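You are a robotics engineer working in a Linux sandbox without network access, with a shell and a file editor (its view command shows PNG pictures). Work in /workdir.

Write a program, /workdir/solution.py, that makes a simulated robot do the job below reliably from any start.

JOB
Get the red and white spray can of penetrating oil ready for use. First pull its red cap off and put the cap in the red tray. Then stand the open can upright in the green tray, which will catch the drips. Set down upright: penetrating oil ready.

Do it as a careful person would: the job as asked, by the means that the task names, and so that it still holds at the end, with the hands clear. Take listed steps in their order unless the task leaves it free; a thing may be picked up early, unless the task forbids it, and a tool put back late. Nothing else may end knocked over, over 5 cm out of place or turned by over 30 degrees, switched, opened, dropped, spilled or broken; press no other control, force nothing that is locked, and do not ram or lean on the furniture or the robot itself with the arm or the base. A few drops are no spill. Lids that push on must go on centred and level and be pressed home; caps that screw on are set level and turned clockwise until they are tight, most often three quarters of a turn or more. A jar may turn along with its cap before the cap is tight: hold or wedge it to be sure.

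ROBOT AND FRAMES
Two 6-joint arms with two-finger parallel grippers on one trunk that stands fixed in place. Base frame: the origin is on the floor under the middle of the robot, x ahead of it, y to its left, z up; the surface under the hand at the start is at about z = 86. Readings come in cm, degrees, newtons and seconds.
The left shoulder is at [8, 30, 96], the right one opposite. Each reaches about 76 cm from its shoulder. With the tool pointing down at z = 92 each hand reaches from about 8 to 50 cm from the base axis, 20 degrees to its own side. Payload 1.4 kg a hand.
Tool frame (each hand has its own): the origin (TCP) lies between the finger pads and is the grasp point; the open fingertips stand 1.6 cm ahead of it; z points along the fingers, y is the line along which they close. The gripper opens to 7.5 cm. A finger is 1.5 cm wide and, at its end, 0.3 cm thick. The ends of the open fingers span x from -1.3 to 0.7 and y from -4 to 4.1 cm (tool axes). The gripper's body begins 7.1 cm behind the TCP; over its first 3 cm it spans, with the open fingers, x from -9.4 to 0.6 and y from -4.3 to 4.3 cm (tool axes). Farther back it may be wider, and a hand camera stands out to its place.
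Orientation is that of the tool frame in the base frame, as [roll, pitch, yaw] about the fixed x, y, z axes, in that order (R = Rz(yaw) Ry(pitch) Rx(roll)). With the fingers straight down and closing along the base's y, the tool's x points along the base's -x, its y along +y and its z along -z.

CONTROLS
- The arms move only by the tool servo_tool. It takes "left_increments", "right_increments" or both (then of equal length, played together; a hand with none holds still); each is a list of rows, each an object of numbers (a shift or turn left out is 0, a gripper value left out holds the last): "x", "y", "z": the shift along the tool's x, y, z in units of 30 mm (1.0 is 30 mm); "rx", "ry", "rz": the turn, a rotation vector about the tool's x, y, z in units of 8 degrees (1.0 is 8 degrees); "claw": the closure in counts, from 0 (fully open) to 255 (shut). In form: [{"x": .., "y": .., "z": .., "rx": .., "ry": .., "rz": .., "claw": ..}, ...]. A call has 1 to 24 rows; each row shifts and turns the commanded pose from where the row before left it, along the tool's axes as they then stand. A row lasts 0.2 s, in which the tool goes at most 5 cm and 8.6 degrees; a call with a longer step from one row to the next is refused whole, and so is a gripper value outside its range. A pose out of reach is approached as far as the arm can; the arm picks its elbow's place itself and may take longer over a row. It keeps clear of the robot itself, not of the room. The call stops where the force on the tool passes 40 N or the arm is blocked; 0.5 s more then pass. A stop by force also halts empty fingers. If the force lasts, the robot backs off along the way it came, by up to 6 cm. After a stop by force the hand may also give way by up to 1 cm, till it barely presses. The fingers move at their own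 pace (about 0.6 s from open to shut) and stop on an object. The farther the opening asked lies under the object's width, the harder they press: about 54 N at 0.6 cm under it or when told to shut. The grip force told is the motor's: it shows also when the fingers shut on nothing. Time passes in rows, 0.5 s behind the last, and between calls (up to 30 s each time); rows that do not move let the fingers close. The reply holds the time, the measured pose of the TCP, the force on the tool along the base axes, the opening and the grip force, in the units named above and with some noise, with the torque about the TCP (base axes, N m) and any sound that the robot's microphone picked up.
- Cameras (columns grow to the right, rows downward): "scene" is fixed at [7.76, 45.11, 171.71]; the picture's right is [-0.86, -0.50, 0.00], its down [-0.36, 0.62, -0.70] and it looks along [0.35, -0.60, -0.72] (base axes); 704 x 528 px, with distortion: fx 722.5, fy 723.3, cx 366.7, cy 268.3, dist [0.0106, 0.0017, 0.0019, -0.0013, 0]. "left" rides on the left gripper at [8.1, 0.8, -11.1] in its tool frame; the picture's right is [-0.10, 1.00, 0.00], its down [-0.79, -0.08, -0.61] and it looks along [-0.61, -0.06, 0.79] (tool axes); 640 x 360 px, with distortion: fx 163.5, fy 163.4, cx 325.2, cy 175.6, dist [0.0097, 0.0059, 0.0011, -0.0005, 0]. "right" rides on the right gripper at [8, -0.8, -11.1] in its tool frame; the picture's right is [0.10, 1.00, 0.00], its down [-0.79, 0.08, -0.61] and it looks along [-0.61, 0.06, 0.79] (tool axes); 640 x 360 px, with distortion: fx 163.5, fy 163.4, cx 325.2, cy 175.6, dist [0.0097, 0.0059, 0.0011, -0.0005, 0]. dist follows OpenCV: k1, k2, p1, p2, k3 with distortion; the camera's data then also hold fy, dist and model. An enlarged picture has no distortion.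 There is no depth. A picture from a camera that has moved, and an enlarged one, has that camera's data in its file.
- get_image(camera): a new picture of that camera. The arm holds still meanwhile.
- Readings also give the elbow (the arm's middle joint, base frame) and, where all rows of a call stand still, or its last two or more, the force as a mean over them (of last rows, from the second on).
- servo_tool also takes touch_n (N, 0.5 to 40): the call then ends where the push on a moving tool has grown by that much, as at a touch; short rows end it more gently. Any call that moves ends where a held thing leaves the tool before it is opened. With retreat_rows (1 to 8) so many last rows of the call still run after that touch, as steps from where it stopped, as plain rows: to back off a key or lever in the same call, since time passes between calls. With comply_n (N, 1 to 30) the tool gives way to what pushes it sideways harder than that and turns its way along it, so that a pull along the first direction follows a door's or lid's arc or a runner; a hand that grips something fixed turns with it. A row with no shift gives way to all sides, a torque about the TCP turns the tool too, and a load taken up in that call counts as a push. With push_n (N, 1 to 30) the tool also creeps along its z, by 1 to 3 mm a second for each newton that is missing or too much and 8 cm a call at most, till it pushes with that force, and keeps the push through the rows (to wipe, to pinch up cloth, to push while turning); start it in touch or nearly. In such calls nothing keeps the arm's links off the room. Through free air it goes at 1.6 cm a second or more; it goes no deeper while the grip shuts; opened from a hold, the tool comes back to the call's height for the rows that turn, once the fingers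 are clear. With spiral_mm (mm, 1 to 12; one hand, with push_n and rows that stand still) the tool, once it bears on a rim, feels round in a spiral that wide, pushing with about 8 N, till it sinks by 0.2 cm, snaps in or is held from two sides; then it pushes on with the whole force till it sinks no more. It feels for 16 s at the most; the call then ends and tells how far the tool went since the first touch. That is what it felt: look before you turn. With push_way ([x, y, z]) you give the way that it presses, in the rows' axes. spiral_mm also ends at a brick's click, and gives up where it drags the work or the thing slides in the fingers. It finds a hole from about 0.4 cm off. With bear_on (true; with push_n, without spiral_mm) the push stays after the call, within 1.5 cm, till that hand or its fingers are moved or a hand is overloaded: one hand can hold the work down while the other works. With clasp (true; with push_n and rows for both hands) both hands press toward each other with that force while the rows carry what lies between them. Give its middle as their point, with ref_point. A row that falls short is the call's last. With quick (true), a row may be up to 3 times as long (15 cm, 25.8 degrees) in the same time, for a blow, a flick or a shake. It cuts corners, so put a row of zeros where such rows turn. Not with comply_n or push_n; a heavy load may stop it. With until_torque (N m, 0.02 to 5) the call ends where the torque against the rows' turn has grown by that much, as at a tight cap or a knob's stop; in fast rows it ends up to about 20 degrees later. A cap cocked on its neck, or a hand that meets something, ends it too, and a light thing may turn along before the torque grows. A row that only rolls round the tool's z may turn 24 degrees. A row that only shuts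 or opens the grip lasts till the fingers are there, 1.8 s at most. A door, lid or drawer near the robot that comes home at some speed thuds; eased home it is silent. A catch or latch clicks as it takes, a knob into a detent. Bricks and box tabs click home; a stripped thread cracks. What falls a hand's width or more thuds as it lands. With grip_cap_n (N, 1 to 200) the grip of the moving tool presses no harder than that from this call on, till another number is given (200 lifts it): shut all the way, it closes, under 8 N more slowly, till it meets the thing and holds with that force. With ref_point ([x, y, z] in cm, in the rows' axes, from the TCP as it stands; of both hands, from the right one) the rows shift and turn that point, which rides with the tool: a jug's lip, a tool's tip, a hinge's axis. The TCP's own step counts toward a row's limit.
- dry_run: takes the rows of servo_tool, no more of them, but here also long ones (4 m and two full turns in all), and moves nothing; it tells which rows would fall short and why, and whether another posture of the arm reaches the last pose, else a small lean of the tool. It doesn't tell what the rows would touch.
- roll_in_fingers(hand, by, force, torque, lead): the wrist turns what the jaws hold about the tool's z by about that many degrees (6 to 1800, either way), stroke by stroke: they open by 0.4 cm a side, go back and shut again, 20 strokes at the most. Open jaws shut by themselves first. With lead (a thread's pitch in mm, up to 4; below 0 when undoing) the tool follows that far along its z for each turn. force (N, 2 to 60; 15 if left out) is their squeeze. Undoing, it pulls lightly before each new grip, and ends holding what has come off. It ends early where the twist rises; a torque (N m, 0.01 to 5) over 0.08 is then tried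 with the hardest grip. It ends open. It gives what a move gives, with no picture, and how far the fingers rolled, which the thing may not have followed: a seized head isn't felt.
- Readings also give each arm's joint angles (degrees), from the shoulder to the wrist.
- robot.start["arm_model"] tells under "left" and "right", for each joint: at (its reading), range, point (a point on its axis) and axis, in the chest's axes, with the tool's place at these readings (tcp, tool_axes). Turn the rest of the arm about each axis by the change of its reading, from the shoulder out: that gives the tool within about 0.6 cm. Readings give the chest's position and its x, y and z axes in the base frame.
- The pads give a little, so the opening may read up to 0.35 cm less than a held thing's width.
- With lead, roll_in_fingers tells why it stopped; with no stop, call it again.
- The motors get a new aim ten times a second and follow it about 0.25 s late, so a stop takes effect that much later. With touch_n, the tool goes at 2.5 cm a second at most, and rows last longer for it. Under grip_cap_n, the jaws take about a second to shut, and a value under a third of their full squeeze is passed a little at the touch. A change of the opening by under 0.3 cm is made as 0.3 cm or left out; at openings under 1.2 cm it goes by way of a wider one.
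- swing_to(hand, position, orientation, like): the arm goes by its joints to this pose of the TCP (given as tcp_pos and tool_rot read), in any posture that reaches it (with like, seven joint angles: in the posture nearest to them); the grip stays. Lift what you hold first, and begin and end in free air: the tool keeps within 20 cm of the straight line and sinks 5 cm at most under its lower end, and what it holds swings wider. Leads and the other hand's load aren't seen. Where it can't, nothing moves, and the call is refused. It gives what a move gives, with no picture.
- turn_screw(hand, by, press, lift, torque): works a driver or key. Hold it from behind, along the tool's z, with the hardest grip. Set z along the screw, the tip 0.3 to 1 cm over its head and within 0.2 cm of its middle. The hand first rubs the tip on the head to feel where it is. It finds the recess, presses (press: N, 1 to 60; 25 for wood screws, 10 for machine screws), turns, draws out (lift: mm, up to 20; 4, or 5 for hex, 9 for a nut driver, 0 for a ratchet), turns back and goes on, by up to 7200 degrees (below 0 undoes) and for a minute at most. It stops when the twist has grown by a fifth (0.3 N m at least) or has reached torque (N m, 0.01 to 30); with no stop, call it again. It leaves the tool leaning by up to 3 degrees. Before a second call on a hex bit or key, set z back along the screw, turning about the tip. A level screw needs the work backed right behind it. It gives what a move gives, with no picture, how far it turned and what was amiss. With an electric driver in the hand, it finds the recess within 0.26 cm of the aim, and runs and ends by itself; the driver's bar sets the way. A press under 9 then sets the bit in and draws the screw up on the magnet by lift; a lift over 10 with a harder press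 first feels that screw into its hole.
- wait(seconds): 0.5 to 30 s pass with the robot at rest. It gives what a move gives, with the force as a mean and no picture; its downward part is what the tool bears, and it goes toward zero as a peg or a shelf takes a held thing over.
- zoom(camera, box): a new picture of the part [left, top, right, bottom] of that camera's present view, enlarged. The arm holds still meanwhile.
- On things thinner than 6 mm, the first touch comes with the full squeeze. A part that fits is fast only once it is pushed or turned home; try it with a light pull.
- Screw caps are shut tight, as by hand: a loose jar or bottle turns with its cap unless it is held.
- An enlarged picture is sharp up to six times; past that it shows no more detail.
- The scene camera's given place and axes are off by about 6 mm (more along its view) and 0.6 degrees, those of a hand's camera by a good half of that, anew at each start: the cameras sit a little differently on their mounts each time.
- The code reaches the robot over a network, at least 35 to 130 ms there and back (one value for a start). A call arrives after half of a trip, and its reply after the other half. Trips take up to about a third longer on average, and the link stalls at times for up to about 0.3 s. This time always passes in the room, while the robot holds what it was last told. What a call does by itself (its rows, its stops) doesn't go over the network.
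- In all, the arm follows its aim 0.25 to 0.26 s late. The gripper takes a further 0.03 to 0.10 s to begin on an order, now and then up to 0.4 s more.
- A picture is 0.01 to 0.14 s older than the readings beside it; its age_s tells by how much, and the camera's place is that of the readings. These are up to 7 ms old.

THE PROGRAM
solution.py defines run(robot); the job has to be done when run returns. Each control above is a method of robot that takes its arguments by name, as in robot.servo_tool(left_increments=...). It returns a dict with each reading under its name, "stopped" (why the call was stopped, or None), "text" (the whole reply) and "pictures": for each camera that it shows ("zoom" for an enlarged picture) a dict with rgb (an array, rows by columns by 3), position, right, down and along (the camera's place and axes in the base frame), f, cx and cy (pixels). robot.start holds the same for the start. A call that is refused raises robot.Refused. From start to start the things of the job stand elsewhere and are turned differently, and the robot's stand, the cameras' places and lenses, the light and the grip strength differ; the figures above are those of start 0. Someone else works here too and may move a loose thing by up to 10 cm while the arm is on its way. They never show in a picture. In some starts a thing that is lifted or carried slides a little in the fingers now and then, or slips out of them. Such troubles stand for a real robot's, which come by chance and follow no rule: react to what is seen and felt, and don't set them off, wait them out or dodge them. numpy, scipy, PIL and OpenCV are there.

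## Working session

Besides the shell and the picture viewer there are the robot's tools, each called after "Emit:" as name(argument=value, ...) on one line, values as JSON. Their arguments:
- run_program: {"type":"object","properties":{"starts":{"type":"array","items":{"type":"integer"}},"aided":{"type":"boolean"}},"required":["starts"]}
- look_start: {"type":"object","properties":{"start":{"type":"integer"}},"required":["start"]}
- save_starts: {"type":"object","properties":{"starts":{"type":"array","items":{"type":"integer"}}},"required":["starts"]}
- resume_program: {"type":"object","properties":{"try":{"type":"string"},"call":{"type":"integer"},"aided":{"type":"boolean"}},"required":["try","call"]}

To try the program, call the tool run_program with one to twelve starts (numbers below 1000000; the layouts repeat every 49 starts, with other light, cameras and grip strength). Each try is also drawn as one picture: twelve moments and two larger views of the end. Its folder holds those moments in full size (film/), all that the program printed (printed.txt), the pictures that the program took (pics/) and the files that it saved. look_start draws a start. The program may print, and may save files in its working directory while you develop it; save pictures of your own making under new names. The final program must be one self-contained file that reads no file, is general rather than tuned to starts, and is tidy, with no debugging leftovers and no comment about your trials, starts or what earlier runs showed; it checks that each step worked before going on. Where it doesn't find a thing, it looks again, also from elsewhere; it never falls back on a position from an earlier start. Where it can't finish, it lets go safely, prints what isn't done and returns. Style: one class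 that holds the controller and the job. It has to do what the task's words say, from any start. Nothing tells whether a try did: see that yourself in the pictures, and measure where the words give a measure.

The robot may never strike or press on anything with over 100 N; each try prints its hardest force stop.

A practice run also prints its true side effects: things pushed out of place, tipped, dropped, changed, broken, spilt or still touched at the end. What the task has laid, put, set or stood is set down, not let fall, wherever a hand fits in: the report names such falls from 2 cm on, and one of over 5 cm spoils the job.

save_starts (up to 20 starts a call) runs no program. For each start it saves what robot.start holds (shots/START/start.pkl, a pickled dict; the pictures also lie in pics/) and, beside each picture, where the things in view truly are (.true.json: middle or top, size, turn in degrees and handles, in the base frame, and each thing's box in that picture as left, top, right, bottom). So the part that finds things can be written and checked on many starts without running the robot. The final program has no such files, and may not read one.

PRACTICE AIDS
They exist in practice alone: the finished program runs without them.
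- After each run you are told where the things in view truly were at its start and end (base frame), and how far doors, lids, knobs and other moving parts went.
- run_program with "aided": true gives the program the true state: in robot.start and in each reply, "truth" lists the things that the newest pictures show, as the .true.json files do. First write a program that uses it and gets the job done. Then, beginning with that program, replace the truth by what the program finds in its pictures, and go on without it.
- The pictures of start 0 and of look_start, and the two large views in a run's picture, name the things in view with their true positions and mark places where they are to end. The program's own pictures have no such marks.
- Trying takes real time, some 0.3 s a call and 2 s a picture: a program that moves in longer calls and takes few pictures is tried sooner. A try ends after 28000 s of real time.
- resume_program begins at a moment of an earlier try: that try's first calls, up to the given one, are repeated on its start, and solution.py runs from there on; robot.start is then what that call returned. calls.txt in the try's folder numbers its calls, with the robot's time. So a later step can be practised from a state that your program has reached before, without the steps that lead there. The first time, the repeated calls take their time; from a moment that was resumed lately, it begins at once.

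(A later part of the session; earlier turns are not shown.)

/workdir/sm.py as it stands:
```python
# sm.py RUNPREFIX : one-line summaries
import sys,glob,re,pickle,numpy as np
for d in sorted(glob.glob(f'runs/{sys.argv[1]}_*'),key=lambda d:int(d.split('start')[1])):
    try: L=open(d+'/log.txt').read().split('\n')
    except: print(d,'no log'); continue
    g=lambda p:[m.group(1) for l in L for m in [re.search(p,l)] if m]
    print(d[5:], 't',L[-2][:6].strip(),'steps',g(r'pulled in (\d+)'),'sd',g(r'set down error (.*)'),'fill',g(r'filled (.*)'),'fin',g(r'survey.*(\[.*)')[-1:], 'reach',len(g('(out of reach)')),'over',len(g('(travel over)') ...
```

```bash
cd /workdir && python sm.py 015; sed -n '32,$p' runs/015_start22/log.txt | grep -vE "stage|scene (red|green)|right can|left can" | cut -c1-175 | head -125
```

```text
015_start22 t 538.1 steps ['8'] sd ['[ 0.12  0.33 -0.15]', '[ 0.71 -0.17 -0.14]', '[ 0.26  0.41 -0.31]', '[0.89 0.5  0.1 ]', '[0.86 0.58 0.04]', '[0.74 0.66 0.11]', '[0.92 0.58 0.06]', '[0.37 0.42 0.03]', '[0.84 0.55 0.14]'] fill ['0.40', '0.40', '0.40', '0.40', '0.40', '0.40', '0.40', '0.40', '0.40', '0.40', '0.40'] fin ['[9.85 0.98 0.  ]'] reach 3 over 2 ['the load has slid in the right hand', 'the load has slid in the right hand', 'the load has slid in the right hand', 'the load has slid in the right hand', 'the load has slid in the right hand', 'the load has slid in the right hand', 'the load has slid in the right hand', 'the open can is not where it was', 'the open can is not where it was', 'the open can is not where it was']
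  30.0 c23 r [63.65  8.54 95.75] h45 p9 r-0 F[-5. -4.  1.] gap 6.5 g57  
  30.0   #10 scene can [63.72  8.3  86.  ] up [-0.  0.] seen 0.86 score 0.91 err [-0.78 -0.4  -0.  ]
  30.0 plan 9.0 8.3 pick 45.0 score -0.21 spot [58.5  7.  86. ] stay 0.0 right 93.0 left -67.0 left pitch 27.0
  31.6 c25 r [63.47  8.43 96.26] h45 p13 r1 e[-0.18 -0.11 -4.19] L[0.13 0.12 4.15] F[ 2.  1. -4.] gap 6.5 g57  
  33.0 c26 r [63.46  8.35 97.72] h44 p13 r1 e[-0.19 -0.19 -2.73] L[0.32 0.31 6.88] F[ 0. -1. -6.] gap 6.5 g57  
  34.2 c27 r [ 63.94   8.63 100.23] h45 p9 r-0 e[ 0.29  0.09 -0.22] L[0.03 0.22 7.1 ] F[ 1.  1. -5.] gap 6.5 g57  
  34.2   #11 right open can [64.43  9.09 91.76] up [-0.9 -0.8] seen 0.55 score None err [-0.37  0.19  1.76] tilt 1
  34.2 grip right: red 1.00 moved [0.28 0.03 0.02]
  36.1 c29 r [ 60.97   8.23 103.75] h69 p4 r2 e[-0.23  0.47  3.3 ] L[ 0.26 -0.25  3.8 ] F[-8. -3. -4.] gap 6.5 g58  
  37.5 c30 r [ 61.19   7.69 101.53] h69 p7 r-1 e[-0.01 -0.07  1.08] L[ 0.28 -0.18  2.72] F[-2. -1. -2.] gap 6.5 g57  
  38.6 c31 r [ 61.07   7.61 100.29] h69 p9 r-0 e[-0.13 -0.15 -0.16] L[ 0.41 -0.03  2.88] F[-5. -2. -2.] gap 6.5 g58  
  38.6   #12 right open can [61.46  8.36 91.82] up [-0.8 -1. ] seen 0.44 score None err [-0.24  0.06  1.32] tilt 1
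  38.6 grip right: red 0.93 moved [ 0.37 -0.06  0.01]
  40.5 c33 r [ 59.25   7.38 100.69] h92 p7 r0 e[0.45 0.32 0.24] L[-0.04 -0.35  2.64] F[-14.  -4.  -4.] gap 6.5 g58  
  40.5   #13 right open can [59.2   8.34 92.29] up [ 0.8 -2.8] seen 0.48 score None err [-0.4   0.04  1.29] tilt 3
  40.5 grip right: red 0.90 moved [ 0.23 -0.01  0.07]
  42.0 c35 r [58.8   6.93 96.8 ] h93 p9 r1 e[ 0.   -0.13 -0.95] L[-0.04 -0.23  3.59] F[ 6.  2. -3.] gap 6.5 g56  
  43.1 c36 r [58.91  6.95 97.95] h93 p9 r-0 e[ 0.11 -0.11  0.2 ] L[-0.16 -0.12  3.39] F[-4. -1. -3.] gap 6.5 g57  
  44.3 c37 r [58.71  6.91 95.99] h93 p9 r0 e[-0.09 -0.15 -0.56] L[-0.07  0.03  3.95] F[18.  7. -3.] gap 6.5 g57  
  47.1 c38 r [58.79  7.24 95.52] h93 p8 r-1 L[ 0.01 -0.18 -1.53] F[ 0. -0.  5.] gap 6.5 g57  
  48.3 c39 r [58.81  7.29 95.59] h93 p8 r-1 L[-0.02 -0.05 -0.07] F[-7. -3. -0.] gap 6.5 g57  
  48.3 set down error [ 0.12  0.33 -0.15]
  48.3   #14 right open can [58.84  8.14 87.14] up [-0.2 -1.8] seen 0.50 score None err [-0.46  0.24  1.14] tilt 1
  48.3 grip right: red 0.91 moved [0.26 0.08 0.03]
  48.3   #15 scene can [58.68  7.31 85.85] up [ 0. -0.] seen 0.76 score 1.0 err [-0.62 -0.59 -0.15] tilt 1
  49.8 c42 r [58.82  7.34 95.5 ] h93 p8 r-1 e[0.01 0.05 0.91] L[-0.03 -0.1  -0.98] F[-5. -2.  3.] gap 6.5 g56  
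  51.0 c43 r [58.82  7.34 95.46] h94 p7 r-2 e[0.01 0.05 0.96] L[-0.04 -0.15 -1.94] F[ 3. -0.  5.] gap 6.5 g58  
  52.1 c44 r [58.78  7.37 95.39] h94 p7 r-2 e[-0.03  0.08  0.93] L[-0.01 -0.23 -2.87] F[-2. -1.  6.] gap 6.5 g57  
  55.8 c45 l [ 53.18  19.79 107.35] h-67 p27 r0 e[-0.23  0.05  0.1 ] F[-5. -1. -3.] gap 7.49 g0  
  57.9 c47 l [ 56.02  14.03 104.59] h-68 p28 r0 e[-0.37 -0.18  0.08] F[-5.  1. -2.] gap 7.49 g0  
  59.5 c49 l [ 57.9   11.47 102.74] h-67 p28 r2 e[0.24 0.03 0.39] F[-3.  1.  0.] gap 7.49 g0  
  60.8 c51 l [ 58.16   9.77 101.34] h-67 p29 r0 e[-0.19  0.04 -0.56] F[-6.  1. -2.] gap 7.49 g0  
  62.1 c53 l [ 58.98   8.54 102.21] h-67 p28 r1 e[ 0.09 -0.03  0.3 ] F[-6.  2. -1.] gap 7.49 g0  
  63.4 c55 l [ 59.39   7.81 101.87] h-67 p29 r1 e[ 0.18  0.08 -0.02] F[-13.   2.  -4.] gap 7.49 g0  
  65.8 c57 l [ 59.37   7.71 101.91] h-67 p29 r1 F[-2.  0.  1.] gap 6.5 g33  
  67.0 c58 l [ 59.42   7.79 101.96] h-67 p29 r1 e[ 0.05  0.08 -0.95] L[-0.03  0.02  0.91] F[-6.  1. -3.] gap 6.5 g33  
  68.4 c59 r [58.84  7.43 95.3 ] h94 p7 r-2 e[0.03 0.14 1.21] L[-0.07 -0.39 -4.08] F[1. 0. 8.] gap 6.5 g57  
  69.6 c60 l [ 59.41   7.79 102.01] h-67 p30 r1 e[ 0.04  0.08 -0.95] L[-0.06 -0.05  1.86] F[-8.  1. -6.] gap 6.5 g33  
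  71.0 c61 r [58.86  7.42 95.2 ] h94 p7 r-2 e[0.05 0.13 1.2 ] L[-0.12 -0.52 -5.28] F[-4. -2.  8.] gap 6.5 g57  
  72.1 c62 l [ 59.44   7.86 102.03] h-66 p30 r1 e[ 0.07  0.15 -0.97] L[-0.13 -0.22  2.84] F[-6.  1. -7.] gap 6.5 g33  
  73.5 c63 r [58.86  7.47 95.13] h94 p7 r-2 e[0.05 0.18 1.23] L[-0.16 -0.71 -6.51] F[-0. -2. 11.] gap 6.5 g57  
  74.7 c64 l [ 59.45   7.93 102.1 ] h-66 p30 r1 e[ 0.08  0.22 -0.92] L[-0.21 -0.45  3.77] F[ 2.  0. -4.] gap 6.5 g33  
  75.9 c65 l [ 59.48   8.04 102.12] h-66 p30 r1 e[ 0.11  0.33 -0.98] L[-0.32 -0.78  4.75] F[-6.  0. -9.] gap 6.5 g33  
  77.3 c66 r [58.87  7.45 95.05] h94 p7 r-2 e[0.06 0.16 1.21] L[-0.23 -0.85 -7.73] F[ 4.  0. 14.] gap 6.5 g57  
  78.5 c67 l [ 59.42   7.92 102.17] h-66 p30 r0 e[ 0.05  0.21 -0.96] L[-0.34 -0.96  5.7 ] F[ -8.   2. -13.] gap 6.5 g33  
  79.8 c68 r [58.91  7.5  94.98] h94 p7 r-2 e[0.1  0.21 1.23] L[-0.33 -1.06 -8.96] F[ 5.  0. 14.] gap 6.5 g56  
  81.0 c69 l [ 59.4    7.91 102.19] h-66 p30 r0 e[ 0.03  0.2  -0.96] L[-0.35 -1.17  6.68] F[-13.   2. -15.] gap 6.5 g32  
  82.4 c70 r [58.85  7.53 94.89] h94 p7 r-2 e[0.04 0.24 1.21] L[ -0.37  -1.3  -10.17] F[ 3. -0. 17.] gap 6.5 g57  ['heard: pop']
  83.8 c71 l [ 59.17   7.43 109.6 ] h-68 p27 r2 e[-0.2  -0.28  1.66] L[0.11 0.18 0.27] F[-7.  1. -4.] gap 6.5 g33  
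  83.8 pulled in 8 steps
  85.1 c72 l [ 59.53   7.7  106.79] h-67 p29 r0 e[ 0.16 -0.01 -0.62] L[-0.05  0.19  0.89] F[ 3. -1.  0.] gap 6.5 g33  
  88.1 c73 r [58.73  7.57 95.45] h95 p7 r-2 L[ 0.12 -0.04 -0.55] F[-10.  -4.   1.] gap 6.5 g57  
  88.1   #22 left cap [ 59.59   7.32 103.8 ] up [-0.2  0.1] seen 0.91 score None err [ 0.09 -0.58 -0.1 ] tilt 1
  88.1 grip left: red 1.00 moved [ 0.04 -0.11 -0.05]
  90.4 c75 l [ 55.99  16.63 107.49] h-66 p29 r1 e[ 0.53 -0.29  0.08] L[-0.57  0.49  0.8 ] F[ 6. -0.  2.] gap 6.5 g33  
  90.4   #23 scene open can [55.17  5.52 85.73] up [0. 0.] seen 0.05 score 0.35 err [-4.13 -2.68 -0.27]
  90.4 put left 0.39 at -10.0
  93.7 c77 l [66.19 22.48 95.22] h-11 p34 r1 e[-0.93  0.45  0.49] L[0.36 0.04 0.31] F[-5.  1.  0.] gap 6.5 g33  
  93.7   #24 left cap [66.34 22.47 92.22] up [ 5.2 -2.1] seen 0.91 score None err [ 0.24 -0.33  0.02] tilt 3
  93.7 grip left: red 1.00 moved [ 0.04 -0.06 -0.04]
  93.7   #24 left red [73.61 21.43 85.79] up [-0. -1.] seen 0.88 score 0.93 err [ 1.01 -0.27 -0.21]
  96.2 c79 l [73.77 21.43 94.25] h-10 p31 r1 e[0.34 0.02 0.53] L[ 0.02  0.02 -0.23] F[-6.  1. -0.] gap 6.5 g33  
  96.2   #25 left cap [74.07 21.39 91.24] up [ 2.1 -0.9] seen 0.99 score None err [ 0.27 -0.41  0.04] tilt 1
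  96.2 grip left: red 1.00 moved [ 0.07 -0.05 -0.05]
  96.2   #25 left red [72.99 21.22 85.98] up [-0.  -0.8] seen 0.77 score None err [ 0.39 -0.48 -0.02]
  97.7 c81 l [72.7  21.23 89.81] h-10 p34 r1 e[-0.1   0.03 -1.8 ] L[ 0.12 -0.02  1.57] F[ 9. -1.  0.] gap 6.5 g32  
  98.9 c82 l [72.85 21.19 91.57] h-10 p32 r1 e[ 0.05 -0.01 -0.04] L[ 0.08 -0.01  1.61] F[10. -1.  0.] gap 6.5 g33  
 100.0 c83 l [72.78 21.18 90.8 ] h-10 p32 r1 e[-0.02 -0.02  0.39] L[0.1  0.01 1.22] F[9. 0. 0.] gap 6.5 g33  
 102.0 c84 l [72.9  21.12 89.5 ] h-10 p32 r1 L[-0.1   0.08 -0.7 ] F[1. 0. 2.] gap 6.5 g33  
 103.4 c85 l [73.42 21.06 89.41] h-10 p30 r1 L[-0.62  0.14 -1.91] F[2. 0. 3.] gap 6.5 g33  
 104.8 c86 l [73.41 21.04 89.46] h-10 p30 r1 L[ 0.01  0.02 -0.05] F[-8.  1. -0.] gap 6.5 g33  
 104.8 set down error [ 0.71 -0.17 -0.14]
 104.8   #26 left cap [73.62 21.   86.41] up [ 2.3 -1. ] seen 0.43 score None err [ 0.22 -0.4   0.01]
 104.8 grip left: red 1.00 moved [-0.07 -0.07 -0.11]
 106.1 c88 l [73.42 21.03 89.46] h-10 p30 r1 L[-0.01  0.01  0.  ] F[-8.  1. -1.] gap 6.5 g33  
 108.3 c89 l [73.43 21.13 89.52] h-10 p30 r1 F[-1.  0.  0.] gap 7.49 g0  
 109.7 c90 l [72.78 21.11 89.76] h-10 p32 r1 e[-0.16 -0.11 -1.96] F[ 5. -0. -2.] gap 7.49 g0  
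 111.7 c91 l [70.05 21.58 93.22] h-10 p30 r1 e[ 0.07 -0.16  0.5 ] F[ 7. -0.  0.] gap 7.49 g0  
 113.0 c92 l [63.72 22.69 96.37] h-10 p29 r0 e[ 0.14 -0.17  0.35] F[ 4. -1. -0.] gap 7.49 g0  
 116.8 c93 l [ 25.87  32.14 104.01] h0 p45 r-0 e[-0.13  0.14  0.01] F[ 2. -1. -1.] gap 7.49 g0  
 116.8   #27 scene open can [58.64  7.69 85.74] up [-0. -0.] seen 0.80 score 0.93 err [-0.66 -0.51 -0.26]
 116.8 filled 0.40
 116.8 put right 0.90 at 60.0
 118.6 c95 r [58.96  7.77 97.01] h93 p10 r3 e[-0.11 -0.16 -3.44] L[0.2  0.08 2.88] F[-8. -4. -2.] gap 6.5 g57  ['right hand out of reach, approached as far as the arm can: row
 119.6 c96 r [58.99  7.76 96.85] h93 p10 r3 e[-0.08 -0.17 -3.6 ] L[0.23 0.21 5.73] F[-1. -1. -5.] gap 6.5 g57  ['right hand out of reach, approached as far as the arm can: row
 120.5 c97 r [59.12  7.82 98.15] h93 p9 r1 e[ 0.05 -0.11 -2.3 ] L[0.1  0.2  5.44] F[ 2.  0. -5.] gap 6.5 g57  ['right hand out of reach, approached as far as the arm can: row 
 120.5   #28 right open can [58.92  8.6  89.63] up [1.3 1.5] seen 0.59 score None err [-0.38  0.6   1.73] tilt 5
 120.5 grip right: red 1.00 moved [ 0.39 -0.03 -0.03]
 122.6 c99 r [ 58.57   0.33 100.73] h84 p8 r0 e[-0.49  0.31  0.28] L[ 0.53 -0.24  2.45] F[ 6.  1. -4.] gap 6.5 g57  
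 122.6   #29 right open can [58.78  1.04 92.24] up [-0.3  0.5] seen 0.50 score None err [-0.22 -0.16  1.24] tilt 3
 122.6 grip right: red 1.00 moved [ 0.19 -0.15 -0.01]
 124.7 c101 r [ 59.    -7.99 100.65] h72 p9 r-0 e[-0.05 -0.12  0.2 ] L[ 0.57 -0.13  2.25] F[ 6.  1. -4.] gap 6.5 g57  
 124.7   #30 right open can [59.33 -7.22 92.15] up [0.1 1.2] seen 0.59 score None err [-0.27 -0.02  1.15] tilt 3
 124.7 grip right: red 1.00 moved [ 0.4  -0.02 -0.01]
 126.5 c103 r [ 59.02 -15.67 100.52] h60 p9 r0 e[-0.02  0.08  0.07] L[ 0.59 -0.21  2.18] F[ 5.  0. -3.] gap 6.5 g57  
 126.5   #31 right open can [ 59.26 -15.2   92.07] up [0.3 0.2] seen 0.61 score None err [-0.44 -0.3   1.07] tilt 3
 126.5 grip right: red 1.00 moved [0.03 0.04 0.03]
 126.5   #32 scene open can [ 58.3  -15.69  90.77] up [0. 0.] seen 0.46 score 0.93 err [-1.4  -0.79 -0.23] tilt 3
 126.5 put right 1.00 at 60.0
 128.0 c106 r [ 59.37 -16.29 100.93] h59 p8 r-0 e[-0.23 -0.14  0.48] L[ 0.83 -0.07  1.7 ] F[-4.  0. -4.] gap 6.5 g57  
 128.0   #33 right open can [ 59.74 -15.81  92.46] up [-0.3  0.2] seen 0.59 score None err [-0.36 -0.21  1.06] tilt 3
 128.0 grip right: red 1.00 moved [0.06 0.02 0.01]
 128.0   #34 scene open can [ 58.77 -16.35  91.18] up [0. 0.] seen 0.49 score 0.92 err [-1.33 -0.75 -0.22] tilt 3
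 129.7 c109 r [ 59.8  -16.23  99.15] h60 p8 r-1 e[ 0.21 -0.12  1.  ] L[0.62 0.05 0.7 ] F[-4. -0. -0.] gap 6.5 g57  
 130.9 c110 r [ 59.65 -16.1   98.24] h60 p9 r-1 e[0.06 0.01 0.09] L[0.55 0.04 0.61] F[ 0.  0. -1.] gap 6.5 g57  
 132.1 c111 r [ 59.59 -16.08  96.98] h60 p9 r0 e[0.   0.03 0.03] L[0.55 0.01 0.58] F[ 1. -0. -1.] gap 6.5 g57  
 133.8 c112 r [ 59.32 -16.01  95.84] h60 p8 r-0 L[ 0.27 -0.1  -0.86] F[-0. -1.  3.] gap 6.5 g56  
 135.0 c113 r [ 59.5  -15.94  95.69] h60 p7 r-2 L[ 0.09 -0.17 -1.85] F[-0. -1.  2.] gap 6.5 g56  
 136.2 c114 r [ 59.43 -15.88  95.81] h60 p6 r-2 L[ 0.07 -0.06 -0.12] F[ 3. -1. -1.] gap 6.5 g56  
 136.2 set down error [ 0.26  0.41 -0.31]
 136.2   #35 right open can [ 60.07 -15.37  87.36] up [-3.7 -1.6] seen 0.12 score None err [-0.23  0.03  0.96] tilt 1
 136.2 grip right: none
 136.2 SETBACK the load has slid in the right hand
 137.7 c116 r [ 59.06 -15.86  97.88] h59 p11 r4 e[-0.79 -0.16 -2.66] L[0.86 0.1  2.54] F[ 0. -1. -5.] gap 6.5 g57  
 138.9 c117 r [ 60.1  -15.75 100.29] h60 p9 r0 e[ 0.25 -0.05 -0.25] L[0.61 0.16 2.8 ] F[ 6. -0. -4.] gap 6.5 g56  
 141.1 c118 r [ 68.85 -19.34 102.34] h60 p7 r-2 e[-0.    0.36  1.8 ] L[ 0.61 -0.2   1.  ] F[ 1.  0. -3.] gap 6.5 g57  
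 142.4 c119 r [ 68.84 -19.62 100.42] h60 p8 r0 e[-0.01  0.08 -0.12] L[ 0.62 -0.27  1.13] F[-16.   2.  -5.] gap 6.5 g57  
 143.9 c120 r [ 68.86 -19.76  97.9 ] h60 p9 r-0 e[ 0.01 -0.06  0.56] L[ 0.61 -0.21  0.57] F[ 1.  2. -1.] gap 6.5 g57  
 145.7 c121 r [ 68.45 -19.55  95.71] h60 p9 r1 L[ 0.4  -0.15  0.19] F[ 6. -1. -1.] gap 6.5 g57  
 147.3 c122 r [ 68.54 -19.48  95.42] h60 p8 r-1 L[ 0.31 -0.22 -1.71] F[-7. -0.  3.] gap 6.5 g57  
 148.5 c123 r [ 68.47 -19.37  95.51] h60 p7 r-1 L[ 0.07 -0.11 -0.09] F[ 4.  0. -1.] gap 6.5 g57  
 149.7 c124 r [ 68.45 -19.32  95.52] h59 p6 r-1 L[ 0.02 -0.05 -0.01] F[ 8. -0. -1.] gap 6.5 g57  
 151.1 c125 r [ 68.36 -19.3   95.52] h59 p6 r-1 F[ 6. -2. -2.] gap 7.49 g0  
 152.4 c126 r [ 67.95 -19.53  97.24] h60 p6 r-1 e[-0.16  0.2  -0.48] F[ 2.  1. -3.] gap 7.49 g0  
 154.2 c127 r [ 66.76 -22.23  99.38] h60 p6 r-2 e[0.18 0.08 0.66] F[ 7. -0. -1.] gap 7.49 g0  
```

```bash
cd /workdir && ls && wc -l src/*.py && cat src/00_head.py src/10_motion.py
```

```text
build.sh
colstat.py
exp_base.py
fv.py
geo.py
kin.py
lv.py
mont.py
off.py
pics
runs
shots
sm.py
solution.py
src
src_v1
start0
t_acc.py
t_capin.py
t_f0.py
t_f1.py
t_hand.py
t_plan.py
t_rel.py
t_scene.py
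t_stripe.py
t_unwrap.py
tab.py
v
   56 src/00_head.py
  128 src/10_motion.py
  287 src/20_vision.py
   26 src/25_calib.py
  105 src/30_plan.py
  384 src/40_job.py
   73 src/90_dev.py
 1059 total
"""Uncap the spray can, put the cap in the red tray and stand the can in the green tray.

The right hand holds the can down on the bench while the left hand, coming from the opposite
side, pulls the cap off. Things are found by fitting their outlines to the pictures: roughly in
the scene camera, then finely in a hand camera. After any setback the hands set down what they
hold, and the job goes on from what the pictures then show.

Lengths are in cm, angles in degrees. A thing is a dict of its kind, the place of its foot and
its turn; a heading is the direction, seen from above, in which a hand's fingers point.
"""
import re

import cv2
import numpy as np
from scipy import ndimage
from scipy.spatial.transform import Rotation

BENCH = 86.0                            # height of the bench top
MIDDLE = np.array([54.0, 0.0, BENCH])   # of the area that the arms can work in
RADIUS = 3.25                           # of the can and of its cap
SEAM, CAN_TOP = 13.0, 17.6              # heights of the cap's two ends on the can
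CAP_HEIGHT = CAN_TOP - SEAM
BAND = (0.35, 1.5)                      # heights of the red band round the can's foot
TRAY = np.array([5.5, 5.0])             # half length and half width of a tray
TRAY_RIM, TRAY_FLOOR = 3.0, 0.4
HOVER = TRAY_RIM + 1.7                  # height at which a load is carried

FINGER_END = np.array([[0.47, 3.83, 1.55], [0.47, 4.03, 1.55], [0.5, 4.38, -0.5],
                       [0.5, 3.78, -0.5], [-2.5, 3.78, -0.2], [-0.4, 3.78, 1.55]])  # tool axes
CAMERA_CORNER = np.array([8.8, 0.0, -12.3])     # the lowest point of a level hand, in tool axes
CAN_GRIPS = ((9.0, 8.3), (15.0, 9.6))   # pitch of the hand, height of the grip on the can
CAP_GRIP = 2.9                          # height of the grip on the cap
SHORT = 0.5                             # a grip stays short of the axis, to leave the other hand room
GENTLE, FIRM = 35, 200                  # limits of the grip force, in newtons
ATTEMPTS = 10

UP = np.array([0.0, 0.0, 1.0])
SIDE = {'left': 1, 'right': -1}
TRAYS = ('red', 'green')


class OilCanJob:
    def __init__(self, robot):
        self.robot = robot
        self.now = robot.start                          # the newest readings
        self.aim = dict.fromkeys(SIDE)                  # where each hand would be without a load
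        self.held = dict.fromkeys(SIDE)                 # the held thing, in tool axes
        self.upright = dict.fromkeys(SIDE, UP)          # the true vertical, in a hand's readings
        self.skew = dict.fromkeys(SIDE)                 # a hand's readings less the scene camera's
        self.mount = {camera: np.zeros(3) for camera in ('scene', *SIDE)}
        self.bench_tint = {camera: np.array([0.21, 0.13, 4.9]) for camera in self.mount}
        self.known = {}                                 # each thing as it was last seen
        self.inside_edge = self.clutter = None          # maps of the bench
        self.empty_tray = None                          # the shading in the red tray without the cap
        self.capped, self.cap_stowed, self.can_stood = True, False, False

    # ------------------------------------------------------------------ motion

    @staticmethod
    def yawed(yaw):
        return Rotation.from_euler('z', yaw, degrees=True).as_matrix()

    @staticmethod
    def forward(heading):
        heading = np.radians(heading)
        return np.stack([np.cos(heading), np.sin(heading), np.zeros_like(heading)], -1)

    def tool_axes(self, heading, pitch):
        """The tool's axes, as columns, with the fingers pointing this way and closing level."""
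        pitch = np.radians(pitch)[..., None]
        z = self.forward(heading) * np.cos(pitch) - UP * np.sin(pitch)
        y = np.broadcast_to(self.forward(np.add(heading, 90)), z.shape)
        return np.stack([np.cross(y, z), y, z], -1)

    def pose(self, hand):
        turn = Rotation.from_euler('xyz', self.now[hand + '_tool_rot'], degrees=True)
        return np.array(self.now[hand + '_tcp_pos']), turn.as_matrix()

    def heading(self, hand):
        across = self.pose(hand)[1][:, 1]
        return np.degrees(np.arctan2(-across[0], across[1]))

    def level(self, hand, heading):
        """The tilt that upright things have in this hand's readings, which are some degrees off."""
        vertical = self.yawed(heading) @ self.upright[hand]
        return Rotation.align_vectors([vertical], [UP])[0].as_matrix()

    def send(self, hand, rows, **options):
        self.now = self.robot.servo_tool(**{hand + '_increments': rows}, **options)

    def steer(self, hand, position, tool, speed):
        """Eases the commanded pose along a straight line. False if the robot stopped the hand."""
        start, axes = self.aim[hand]
        way, turn = position - start, Rotation.from_matrix(axes.T @ tool).as_rotvec(degrees=True)
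        count = max(np.linalg.norm(way) / speed / 0.2, np.linalg.norm(turn) / 5, 2)
        share = np.linspace(0, 1, int(np.ceil(count)) + 1)
        share = np.r_[share - 0.1 * np.sin(2 * np.pi * share), 1.0]
        frames = axes @ Rotation.from_rotvec(np.outer(share, turn), degrees=True).as_matrix()
        rows = [dict(zip(('x', 'y', 'z', 'rx', 'ry', 'rz'),
                         (np.r_[way @ frame / 3, turn / 8] * step).tolist()))
                for frame, step in zip(frames, np.diff(share))]
        self.aim[hand] = position, tool
        for first in range(0, len(rows), 24):
            self.send(hand, rows[first:first + 24])
            if self.now['stopped']:
                self.aim[hand] = self.pose(hand)
                return False
            fell_short = re.search(r'out of reach\D*(\d+)', self.now['text'])
            if fell_short:
                last = min(first + int(fell_short[1]) - 1, len(rows))
                self.aim[hand] = start + way * share[last], frames[last]
                break
        return True

    def move(self, hand, position, tool=None, speed=14.0):
        """Takes the step from the measured pose to this one, and so makes up for the arm's sag."""
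        here, axes = self.pose(hand)
        if not self.held[hand]:
            self.aim[hand] = here, axes
        aim, aim_axes = self.aim[hand]
        turn = np.eye(3) if tool is None else tool @ axes.T
        return self.steer(hand, aim + position - here, turn @ aim_axes, speed)

    def go(self, hand, position, tool=None, within=1.5, speed=14.0):
        """Moves through free air until the tool is there, or as near as it gets."""
        for _ in range(3):
            if not self.move(hand, position, tool, speed):
                return
            if np.linalg.norm(self.pose(hand)[0] - position) < within:
                return

    def travel(self, hand, position, tool):
        """Goes to a pose, over the top of the can if that stands in the way."""
        start, axes = self.pose(hand)
        swept = [start, position, start + axes @ CAMERA_CORNER, position + tool @ CAMERA_CORNER]
        swept = cv2.convexHull(np.float32(swept)[:, :2].copy())
        if cv2.pointPolygonTest(swept, self.known['can']['place'][:2].tolist(), True) > -8.5:
            self.log('travel over')  # DEBUG
            for place, turn in ((start, axes), (position, tool)):
                self.go(hand, np.r_[place[:2], BENCH + CAN_TOP + 6], turn)
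        self.go(hand, position, tool)

    def strain(self, hand, pose, rise):
        """Draws a hand that holds something fast up or down, and keeps its pose in all else."""
        self.move(hand, np.r_[pose[0][:2], self.pose(hand)[0][2] + rise], pose[1], speed=3)

    def relax(self, hand):
        """Takes the strain out of an arm whose load rests on something."""
        self.steer(hand, *self.pose(hand), speed=5)

    def sink(self, hand, position, tool):
        """Lowers the hand at this place until its load stands and bears its own weight."""
        for _ in range(14):
            height = self.pose(hand)[0][2]
            self.steer(hand, np.r_[position[:2], height - 2.0], tool, speed=3)
            if self.pose(hand)[0][2] > height - 0.6:
                break
        self.relax(hand)

    def shut_hand(self, hand, force):
        self.send(hand, [{'claw': 255}] + [{'x': 0.0}] * 5, grip_cap_n=force)
        return self.gripping(hand)

    def gripping(self, hand):
        """Whether the fingers are shut on something as wide as the can."""
        return 5.7 < self.now[hand + '_finger_gap'] < 7.0 and self.now[hand + '_grasp_force'] > 8

    def withdraw(self, hand):
        """Opens the fingers, and draws them up and back from what they held."""
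        if self.held[hand]:
            self.relax(hand)
        self.held[hand] = None
        self.send(hand, [{'claw': 0}, {'x': 0.0}, {'x': 0.0}])
        position, tool = self.pose(hand)
        heading, pitch = self.heading(hand), np.degrees(np.arcsin(-tool[2, 2]))
        for back, up in ((0.5, 2.2), (3.5, 3.2)):
            self.move(hand, position - back * self.forward(heading) + up * UP, tool, speed=4)
        self.go(hand, position - 10 * self.forward(heading) + 6.5 * UP,
                self.tool_axes(heading, max(pitch, 25)))

    def park(self, hand):
        route = self.travel if self.known else self.go
        route(hand, np.array([26.0, 32.0 * SIDE[hand], 104.0]), self.tool_axes(0.0, 45.0))
```

```bash
cd /workdir && cat src/20_vision.py src/25_calib.py
```

```text
    # ------------------------------------------------------------------ pictures

    @staticmethod
    def project(view, points):
        """Pixels and depths of points given in the base frame."""
        local = (points - view['eye']) @ view['axes']
        depth = np.maximum(local[..., 2], 1.0)
        return local[..., :2] / depth[..., None] * view['f'] + view['centre'], depth

    @staticmethod
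    def sample(image, pixels):
        """Values of an image at these pixels, zero outside it."""
        where = np.moveaxis(pixels[..., ::-1], -1, 0)
        if image.ndim == 2:
            return ndimage.map_coordinates(image, where, order=1)
        return np.stack([ndimage.map_coordinates(image[..., i], where, order=1)
                         for i in range(image.shape[2])], -1)

    def make_view(self, picture, camera, about):
        """A picture without distortion, with colour maps judged against the bench near `about`."""
        rgb = picture['rgb']
        f, cx, cy = picture['f'], picture['cx'], picture['cy']
        if 'dist' in picture:
            lens = np.array([[f, 0, cx], [0, picture['fy'], cy], [0, 0, 1]])
            ideal = np.array([[f, 0, cx], [0, f, cy], [0, 0, 1]])
            rgb = cv2.undistort(rgb, lens, np.array(picture['dist'], float), None, ideal)
        axes = np.column_stack([picture['right'], picture['down'], picture['along']])
        rgb = cv2.GaussianBlur(rgb.astype(np.float32), (0, 0), 0.6)
        view = {'camera': camera, 'rgb': rgb, 'f': f, 'centre': np.array([cx, cy]), 'axes': axes,
                'eye': picture['position'] + axes @ self.mount[camera]}
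        view['level'] = np.eye(3) if camera == 'scene' else self.level(camera, self.heading(camera))
        log = np.log(rgb + 8)
        tint = np.dstack([log[..., 1] - log[..., 0], log[..., 1] - log[..., 2], log[..., 1]])
        ground = self.grid(np.r_[about[:2], BENCH], 22, 1.0)
        seen = self.sample(tint, self.project(view, ground)[0])
        seen = seen[(seen[:, :2].sum(1) > 0.14) & (seen[:, 0] > 0.03) & (seen[:, 2] > 4.0)]
        if len(seen) > 100:
            self.bench_tint[camera] = np.median(seen, 0)
        a, b, light = np.moveaxis(tint - self.bench_tint[camera], -1, 0)
        view['red'] = np.clip((-a - 0.45) / 0.25, 0, 1) * np.clip((0.45 - b) / 0.15, 0, 1)
        view['green'] = np.clip((np.minimum(a, b) - 0.05) / 0.1, 0, 1)
        view['bench'] = np.clip(1.8 - np.hypot(a, b) / 0.08, 0, 1) * (light > -0.42)
        paler = (-a - b) / self.bench_tint[camera][:2].sum()
        view['label'] = np.clip((rgb[..., 0] - 70) / 30, 0, 1) * np.clip((paler - 0.35) / 0.2, 0, 1)
        return view

    # ------------------------------------------------------------------ finding things

    @staticmethod
    def grid(centre, radius, step, heights=(0.0,)):
        """Points on a square grid within a radius of the centre, at these heights over it."""
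        ticks = np.arange(-int(radius / step), int(radius / step) + 1) * step
        points = np.stack(np.meshgrid(ticks, ticks, heights), -1).reshape(-1, 3)
        return centre + points[np.hypot(points[:, 0], points[:, 1]) <= radius]

    @staticmethod
    def ring(radius, height, angles):
        """Points on level circles round the z axis; the angles are in radians."""
        return np.stack(np.broadcast_arrays(radius * np.cos(angles), radius * np.sin(angles),
                                            height), -1).reshape(-1, 3)

    def round_probes(self, kind, eye_height):
        """Points on and around a can or cap, x toward the camera, with the colours to expect."""
        front = np.radians([-45, -15, 15, 45])
        flanks = np.radians([-90, 90])

        def rings(radius, heights, angles):
            return self.ring(radius, np.array(heights, float)[:, None], angles)

        probes = []
        if kind != 'open can':
            foot = SEAM if kind == 'can' else 0.0
            far = 0.0 if eye_height < foot + CAP_HEIGHT else np.pi
            above = rings(RADIUS, [foot + CAP_HEIGHT + 1.2], front + far)
            beside = rings(RADIUS + 1.2, foot + np.array([1, 2, 3, 4]), flanks)
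            probes += [(rings(RADIUS, foot + np.array([0.9, 2.3, 3.7]), front), {'red': 1.0}),
                       (np.vstack([above, beside]), {'red': -0.7})]
        if kind == 'cap':
            probes.append((rings(RADIUS + 1.5, [0.0], front), {'red': -0.5}))
        else:
            probes += [(rings(RADIUS, [7, 9.5, 11.8], front),
                        {'label': 0.7, 'red': -0.7, 'bench': -0.7}),
                       (rings(RADIUS, [np.mean(BAND)], front), {'red': 0.6, 'bench': -0.4}),
                       (rings(RADIUS + 1.2, [1, 3, 5], flanks), {'label': -0.3})]
        return probes

    def tray_probes(self, colour, yaw, toward_eye):
        """Points inside and just outside a tray's outline, with the colours to expect."""
        turn = self.yawed(yaw)
        ticks = np.linspace(-4.3, 4.3, 4)
        inside = np.stack(np.meshgrid(ticks, ticks, [0.3, 2.7]), -1).reshape(-1, 3) @ turn.T
        outside = []
        for quarter in range(4):
            wall = self.yawed(yaw + 90 * quarter)
            height = 0.0 if wall[:, 0] @ toward_eye > 0 else TRAY_RIM
            outside += [wall @ [6.8, along, height] for along in ticks]
        return [(inside, {colour: 1.0, 'bench': -1.0}), (np.array(outside), {colour: -1.0})]

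    def search(self, view, kind, about, radius):
        """The likeliest place of a thing's foot on a grid: (score, place, yaw)."""
        distance = np.linalg.norm(about - view['eye'])
        heights = [0.0] if view['camera'] == 'scene' else np.linspace(-0.12, 0.12, 7) * distance
        places = self.grid(about, radius, 0.7 if radius < 20 else 1.0, heights)
        toward = (view['eye'] - places) * [1, 1, 0]
        toward /= np.linalg.norm(toward, axis=1, keepdims=True) + 1e-9
        if kind in TRAYS:
            frames = np.eye(3)[None]
            trials = [(yaw, self.tray_probes(kind, yaw, view['eye'] - about))
                      for yaw in range(0, 90, 18)]
        else:
            frames = np.stack([toward, np.cross(UP, toward), 0 * toward + UP], 1)
            trials = [(0, self.round_probes(kind, view['eye'][2] - about[2]))]
        best = (-np.inf, about, 0)
        for yaw, probes in trials:
            score = np.zeros(len(places))
            for points, colours in probes:
                pixels = self.project(view, places[:, None] + points @ frames)[0]
                expected = sum(weight * view[name] for name, weight in colours.items())
                score += self.sample(expected, pixels).mean(1)
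            score /= sum(max(0, *colours.values()) for _, colours in probes)
            top = np.argmax(score - 0.004 * np.linalg.norm(places - about, axis=1))
            if score[top] > best[0]:
                best = (score[top], places[top], yaw)
        return best

    @staticmethod
    def silhouette(points, eye):
        """The closed outline of a convex cloud of points as seen from the eye."""
        ahead = points.mean(0) - eye
        ahead /= np.linalg.norm(ahead)
        across = np.linalg.svd(ahead[None])[2][1:]
        flat = (points - eye) @ across.T / ((points - eye) @ ahead)[:, None]
        order = cv2.convexHull(flat.astype(np.float32) * 1000, returnPoints=False).ravel()
        return points[np.r_[order, order[0]]]

    def outline(self, kind, eye):
        """A thing's visible edges in its own frame: a list of (polyline, inner point, colour)."""
        if kind in TRAYS:
            corners = [self.ring(0.5, np.array([[0.0], [TRAY_RIM]]), np.radians([0, 45, 90]) + i * np.pi / 2)
                       + np.r_[(TRAY - 0.5) * sign, 0]
                       for i, sign in enumerate([(1, 1), (-1, 1), (-1, -1), (1, -1)])]
            return [(self.silhouette(np.vstack(corners), eye), UP * TRAY_RIM / 2, kind)]
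        if kind == 'lying cap':
            ends = self.ring(RADIUS, np.array([[-0.5], [0.5]]) * CAP_HEIGHT, np.arange(36) * np.pi / 18)
            return [(self.silhouette(ends[:, ::-1] + UP * RADIUS, eye), UP * RADIUS, 'red')]
        facing = np.arctan2(eye[1], eye[0])
        spread = np.arccos(min(RADIUS / np.hypot(eye[0], eye[1]), 0.95))
        near = facing + spread * np.linspace(-0.8, 0.8, 13)

        def flanks(low, high, colour):
            return [(self.ring(RADIUS, np.array([low, high]), facing + sign * spread),
                     UP * (low + high) / 2, colour) for sign in (-1, 1)]

        edges = []
        if kind != 'open can':
            foot = SEAM if kind == 'can' else 0.0
            top = foot + CAP_HEIGHT
            shape = np.array([[RADIUS, foot], [RADIUS, top - 0.6], [RADIUS - 0.18, top - 0.18],
                              [RADIUS - 0.6, top]])
            round_ = facing + np.linspace(0, 2 * np.pi, 36, endpoint=False)
            rim = self.silhouette(self.ring(shape[:, :1], shape[:, 1:], round_), eye)
            rim = np.roll(rim[:-1], -np.argmin(rim[:-1, 2]), 0)
            middle = UP * (foot + top) / 2
            edges += flanks(foot + 0.3, top - 0.7, 'red')
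            edges += [(rim[rim[:, 2] > top - 0.7], middle, 'red'),
                      (self.ring(RADIUS, foot, near), middle + self.ring(2.5, 0, facing)[0], 'red')]
        if kind != 'cap':
            middle = self.ring(2.5, 3.0, facing)[0]
            edges += flanks(BAND[0] + 0.1, BAND[1], 'red') + flanks(BAND[1], SEAM - 0.5, 'label')
            edges.append((self.ring(RADIUS, BAND[0], near), middle, 'red'))
        return edges

    def edge_points(self, view, kind, place, turn, span):
        """Looks across the expected outline for the true one.

        Returns points of the outline in the thing's frame, the pixels at which they were found,
        the outward normals there, and how clear each edge is.
        """
        points, ahead, inner, colours = [], [], [], []
        for line, middle, colour in self.outline(kind, (view['eye'] - place) @ turn):
            run = np.r_[0, np.cumsum(np.linalg.norm(np.diff(line, axis=0), axis=1))]
            at = np.arange(0.1, run[-1] - 0.05, 0.7 if colour == 'label' else min(0.35, run[-1] / 6))
            for store, shift in ((points, 0.0), (ahead, 0.05)):
                store.append(np.column_stack([np.interp(at + shift, run, c) for c in line.T]))
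            inner += [middle] * len(at)
            colours += [colour] * len(at)
        points, colours = np.vstack(points), np.array(colours)
        pixels, depth = self.project(view, place + points @ turn.T)
        along = self.project(view, place + np.vstack(ahead) @ turn.T)[0] - pixels
        normals = along[:, ::-1] * [1, -1] / (np.linalg.norm(along, axis=1, keepdims=True) + 1e-9)
        outward = pixels - self.project(view, place + np.array(inner) @ turn.T)[0]
        normals *= np.sign((normals * outward).sum(1))[:, None]
        blur = 6                                        # half pixels on each side of an edge
        reach = int(2 * span * view['f'] / np.median(depth)) + 2
        offsets = np.arange(-reach - blur, reach + blur + 1) / 2
        lines = pixels[:, None] + offsets[:, None] * normals[:, None]
        member = np.zeros(lines.shape[:2])
        for colour in set(colours):
            member[colours == colour] = self.sample(view[colour], lines[colours == colour])
        drop = -ndimage.correlate1d(member, np.sign(np.arange(-blur, blur + 1)) / blur, axis=1)
        drop[:, :blur] = drop[:, -blur:] = 0
        best = np.argmax(drop * (1 - 0.5 * (offsets / offsets[-1]) ** 2), 1)
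        rows = np.arange(len(points))
        window = np.clip(best[:, None] + np.arange(-blur, blur + 1), 0, len(offsets) - 1)
        patch = lines[rows[:, None], window]
        shades = self.sample(view['rgb'], patch)
        shades = np.where((colours == 'label')[:, None, None], shades,
                          shades - shades.mean(2, keepdims=True))
        first, last = shades[:, :2].mean(1), shades[:, -2:].mean(1)
        share = np.einsum('nkc,nc->nk', shades - last[:, None], first - last)
        share = np.clip(share / (((first - last) ** 2).sum(1)[:, None] + 1e-6), 0, 1)
        found = pixels + (offsets[best] + (share.sum(1) - blur - 0.5) / 2)[:, None] * normals
        size = np.array(view['rgb'].shape[1::-1])
        shown = ((patch > 1) & (patch < size - 2)).all((1, 2))
        trusted = shown & ((colours != 'label') | (span < 0.9))    # the print has edges of its own
        return points, found, normals, np.clip(drop[rows, best] * 2 - 0.5, 0, 1) * trusted

    def refine(self, view, thing, shift, tilt, yaw, spans):
        """Fits a thing's pose to the edges in a picture, and notes the share of them that fit.

        `shift`, `tilt` and `yaw` tell how far the given pose may be off, `spans` how far to look
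        for the edges in each round. The scene camera is too far off to tell a thing's height.
        """
        kind = thing['kind']
        rise = 0.01 if view['camera'] == 'scene' else shift
        yaw = yaw if kind in (*TRAYS, 'lying cap') else 0.01
        spread = np.r_[shift, shift, rise, np.radians([tilt, tilt, yaw])]
        state = np.zeros(6)

        def pose(x):
            return thing['place'] + x[:3], Rotation.from_rotvec(x[3:]).as_matrix() @ thing['turn']

        def misfit(x):
            place, turn = pose(x)
            return ((self.project(view, place + points @ turn.T)[0] - found) * normals).sum(1)

        for span in spans:
            points, found, normals, clear = self.edge_points(view, kind, *pose(state), span)
            per_cm = view['f'] / self.project(view, pose(state)[0])[1]
            noise = max(0.6, 0.2 * span * per_cm)
            for _ in range(5):
                error = misfit(state)
                slope = np.column_stack([(misfit(state + 1e-4 * e) - error) / 1e-4
                                         for e in np.eye(6)])
                weight = 0.3 * clear / (1 + (error / noise) ** 2) ** 2 / noise ** 2
                state = state - np.linalg.solve(
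                    slope.T @ (weight[:, None] * slope) + np.diag(spread ** -2.0),
                    slope.T @ (weight * error) + state / spread ** 2)
        fitting = (clear > 0.3) & (np.abs(misfit(state)) < max(1.2, 0.15 * per_cm))
        return dict(thing, place=pose(state)[0], turn=pose(state)[1], seen=fitting.mean())

    def locate(self, view, kind, about, radius):
        """Finds a thing within a radius of `about`; None if it isn't there."""
        score, place, yaw = self.search(view, kind, about, radius)
        guesses = [(kind, yaw)]
        if kind in TRAYS:
            guesses.append((kind, yaw + 90))
        if kind == 'cap':
            guesses += [('lying cap', axis) for axis in range(0, 180, 30)]
        tilt = 0.01 if view['camera'] == 'scene' else 3
        guesses = [{'kind': shape, 'place': place, 'turn': view['level'] @ self.yawed(angle),
                    'score': score} for shape, angle in guesses]
        thing = max((self.refine(view, guess, 3, tilt, 20, (1.5, 1.0, 0.6, 0.4))
                     for guess in guesses), key=lambda fit: fit['seen'])
        self.note(view, thing, score)  # DEBUG
        return thing if score > 0.25 and thing['seen'] > 0.15 else None

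    def follow(self, view, thing, shift, tilt):
        """Fits a thing again that should be close to where it was; None if it isn't there."""
        thing = self.refine(view, thing, shift, tilt, 4, (0.4 + shift, 0.5, 0.35))
        self.note(view, thing, None)  # DEBUG
        return thing if thing['seen'] > 0.15 else None

    def redness(self, view, thing, heights):
        """The greatest share of red round the near side of a can or cap at one of these heights."""
        eye = (view['eye'] - thing['place']) @ thing['turn']
        angles = np.arctan2(eye[1], eye[0]) + np.linspace(-1.0, 1.0, 21)
        points = self.ring(RADIUS, np.array(heights)[:, None], angles).reshape(len(heights), -1, 3)
        pixels = self.project(view, thing['place'] + points @ thing['turn'].T)[0]
        shown = self.sample(view['rgb'], pixels).sum(-1) > 30
        return np.max((self.sample(view['red'], pixels) * shown).sum(1) / np.maximum(shown.sum(1), 4))

    def shading(self, view, tray):
        """The brightness over the middle of a tray."""
        pixels = self.project(view, self.grid(tray['place'], 3.5, 0.25, [TRAY_RIM]))[0]
        return np.log(self.sample(view['rgb'], pixels).sum(1) + 20)

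    def mount_offset(self, view, tcp, tool):
        """How far a hand camera sits off its given place, judged by the open fingertips."""
        grey = view['rgb'].mean(2)
        rays, tips = [], []
        for sign in (1, -1):
            corners = tcp + (FINGER_END * [1, sign, 1]) @ tool.T
            tips.append(corners[0])
            pixels = self.project(view, corners)[0]
            pattern = np.full((50, 50), 200, np.uint8)
            for face, shade in (([0, 3, 4, 5], 110), ([0, 1, 2, 3], 30)):
                polygon = np.int32((pixels[face] - pixels[0] + [25, 14]) * 16)
                cv2.fillPoly(pattern, [polygon], shade, cv2.LINE_AA, 4)
            left, top = np.int32(pixels[0]) - [55, 44]
            fit = cv2.matchTemplate(grey[top:top + 110, left:left + 110], np.float32(pattern),
                                    cv2.TM_CCOEFF_NORMED)
            if fit.max() < 0.8:
                return None
            row, column = np.unravel_index(np.argmax(fit), fit.shape)
            rays.append(([left + 25 + column, top + 14 + row] - view['centre']) / view['f'])
        system = np.vstack([np.column_stack([np.eye(2), -ray]) for ray in rays])
        local = (np.array(tips) - view['eye']) @ view['axes']
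        wanted = (local[:, :2] - local[:, 2:] * rays).ravel()
        offset = np.linalg.lstsq(system, wanted, rcond=None)[0]
        misfit = np.abs(system @ offset - wanted).max()
        return offset if misfit < 0.12 and np.linalg.norm(offset) < 2.0 else None
```

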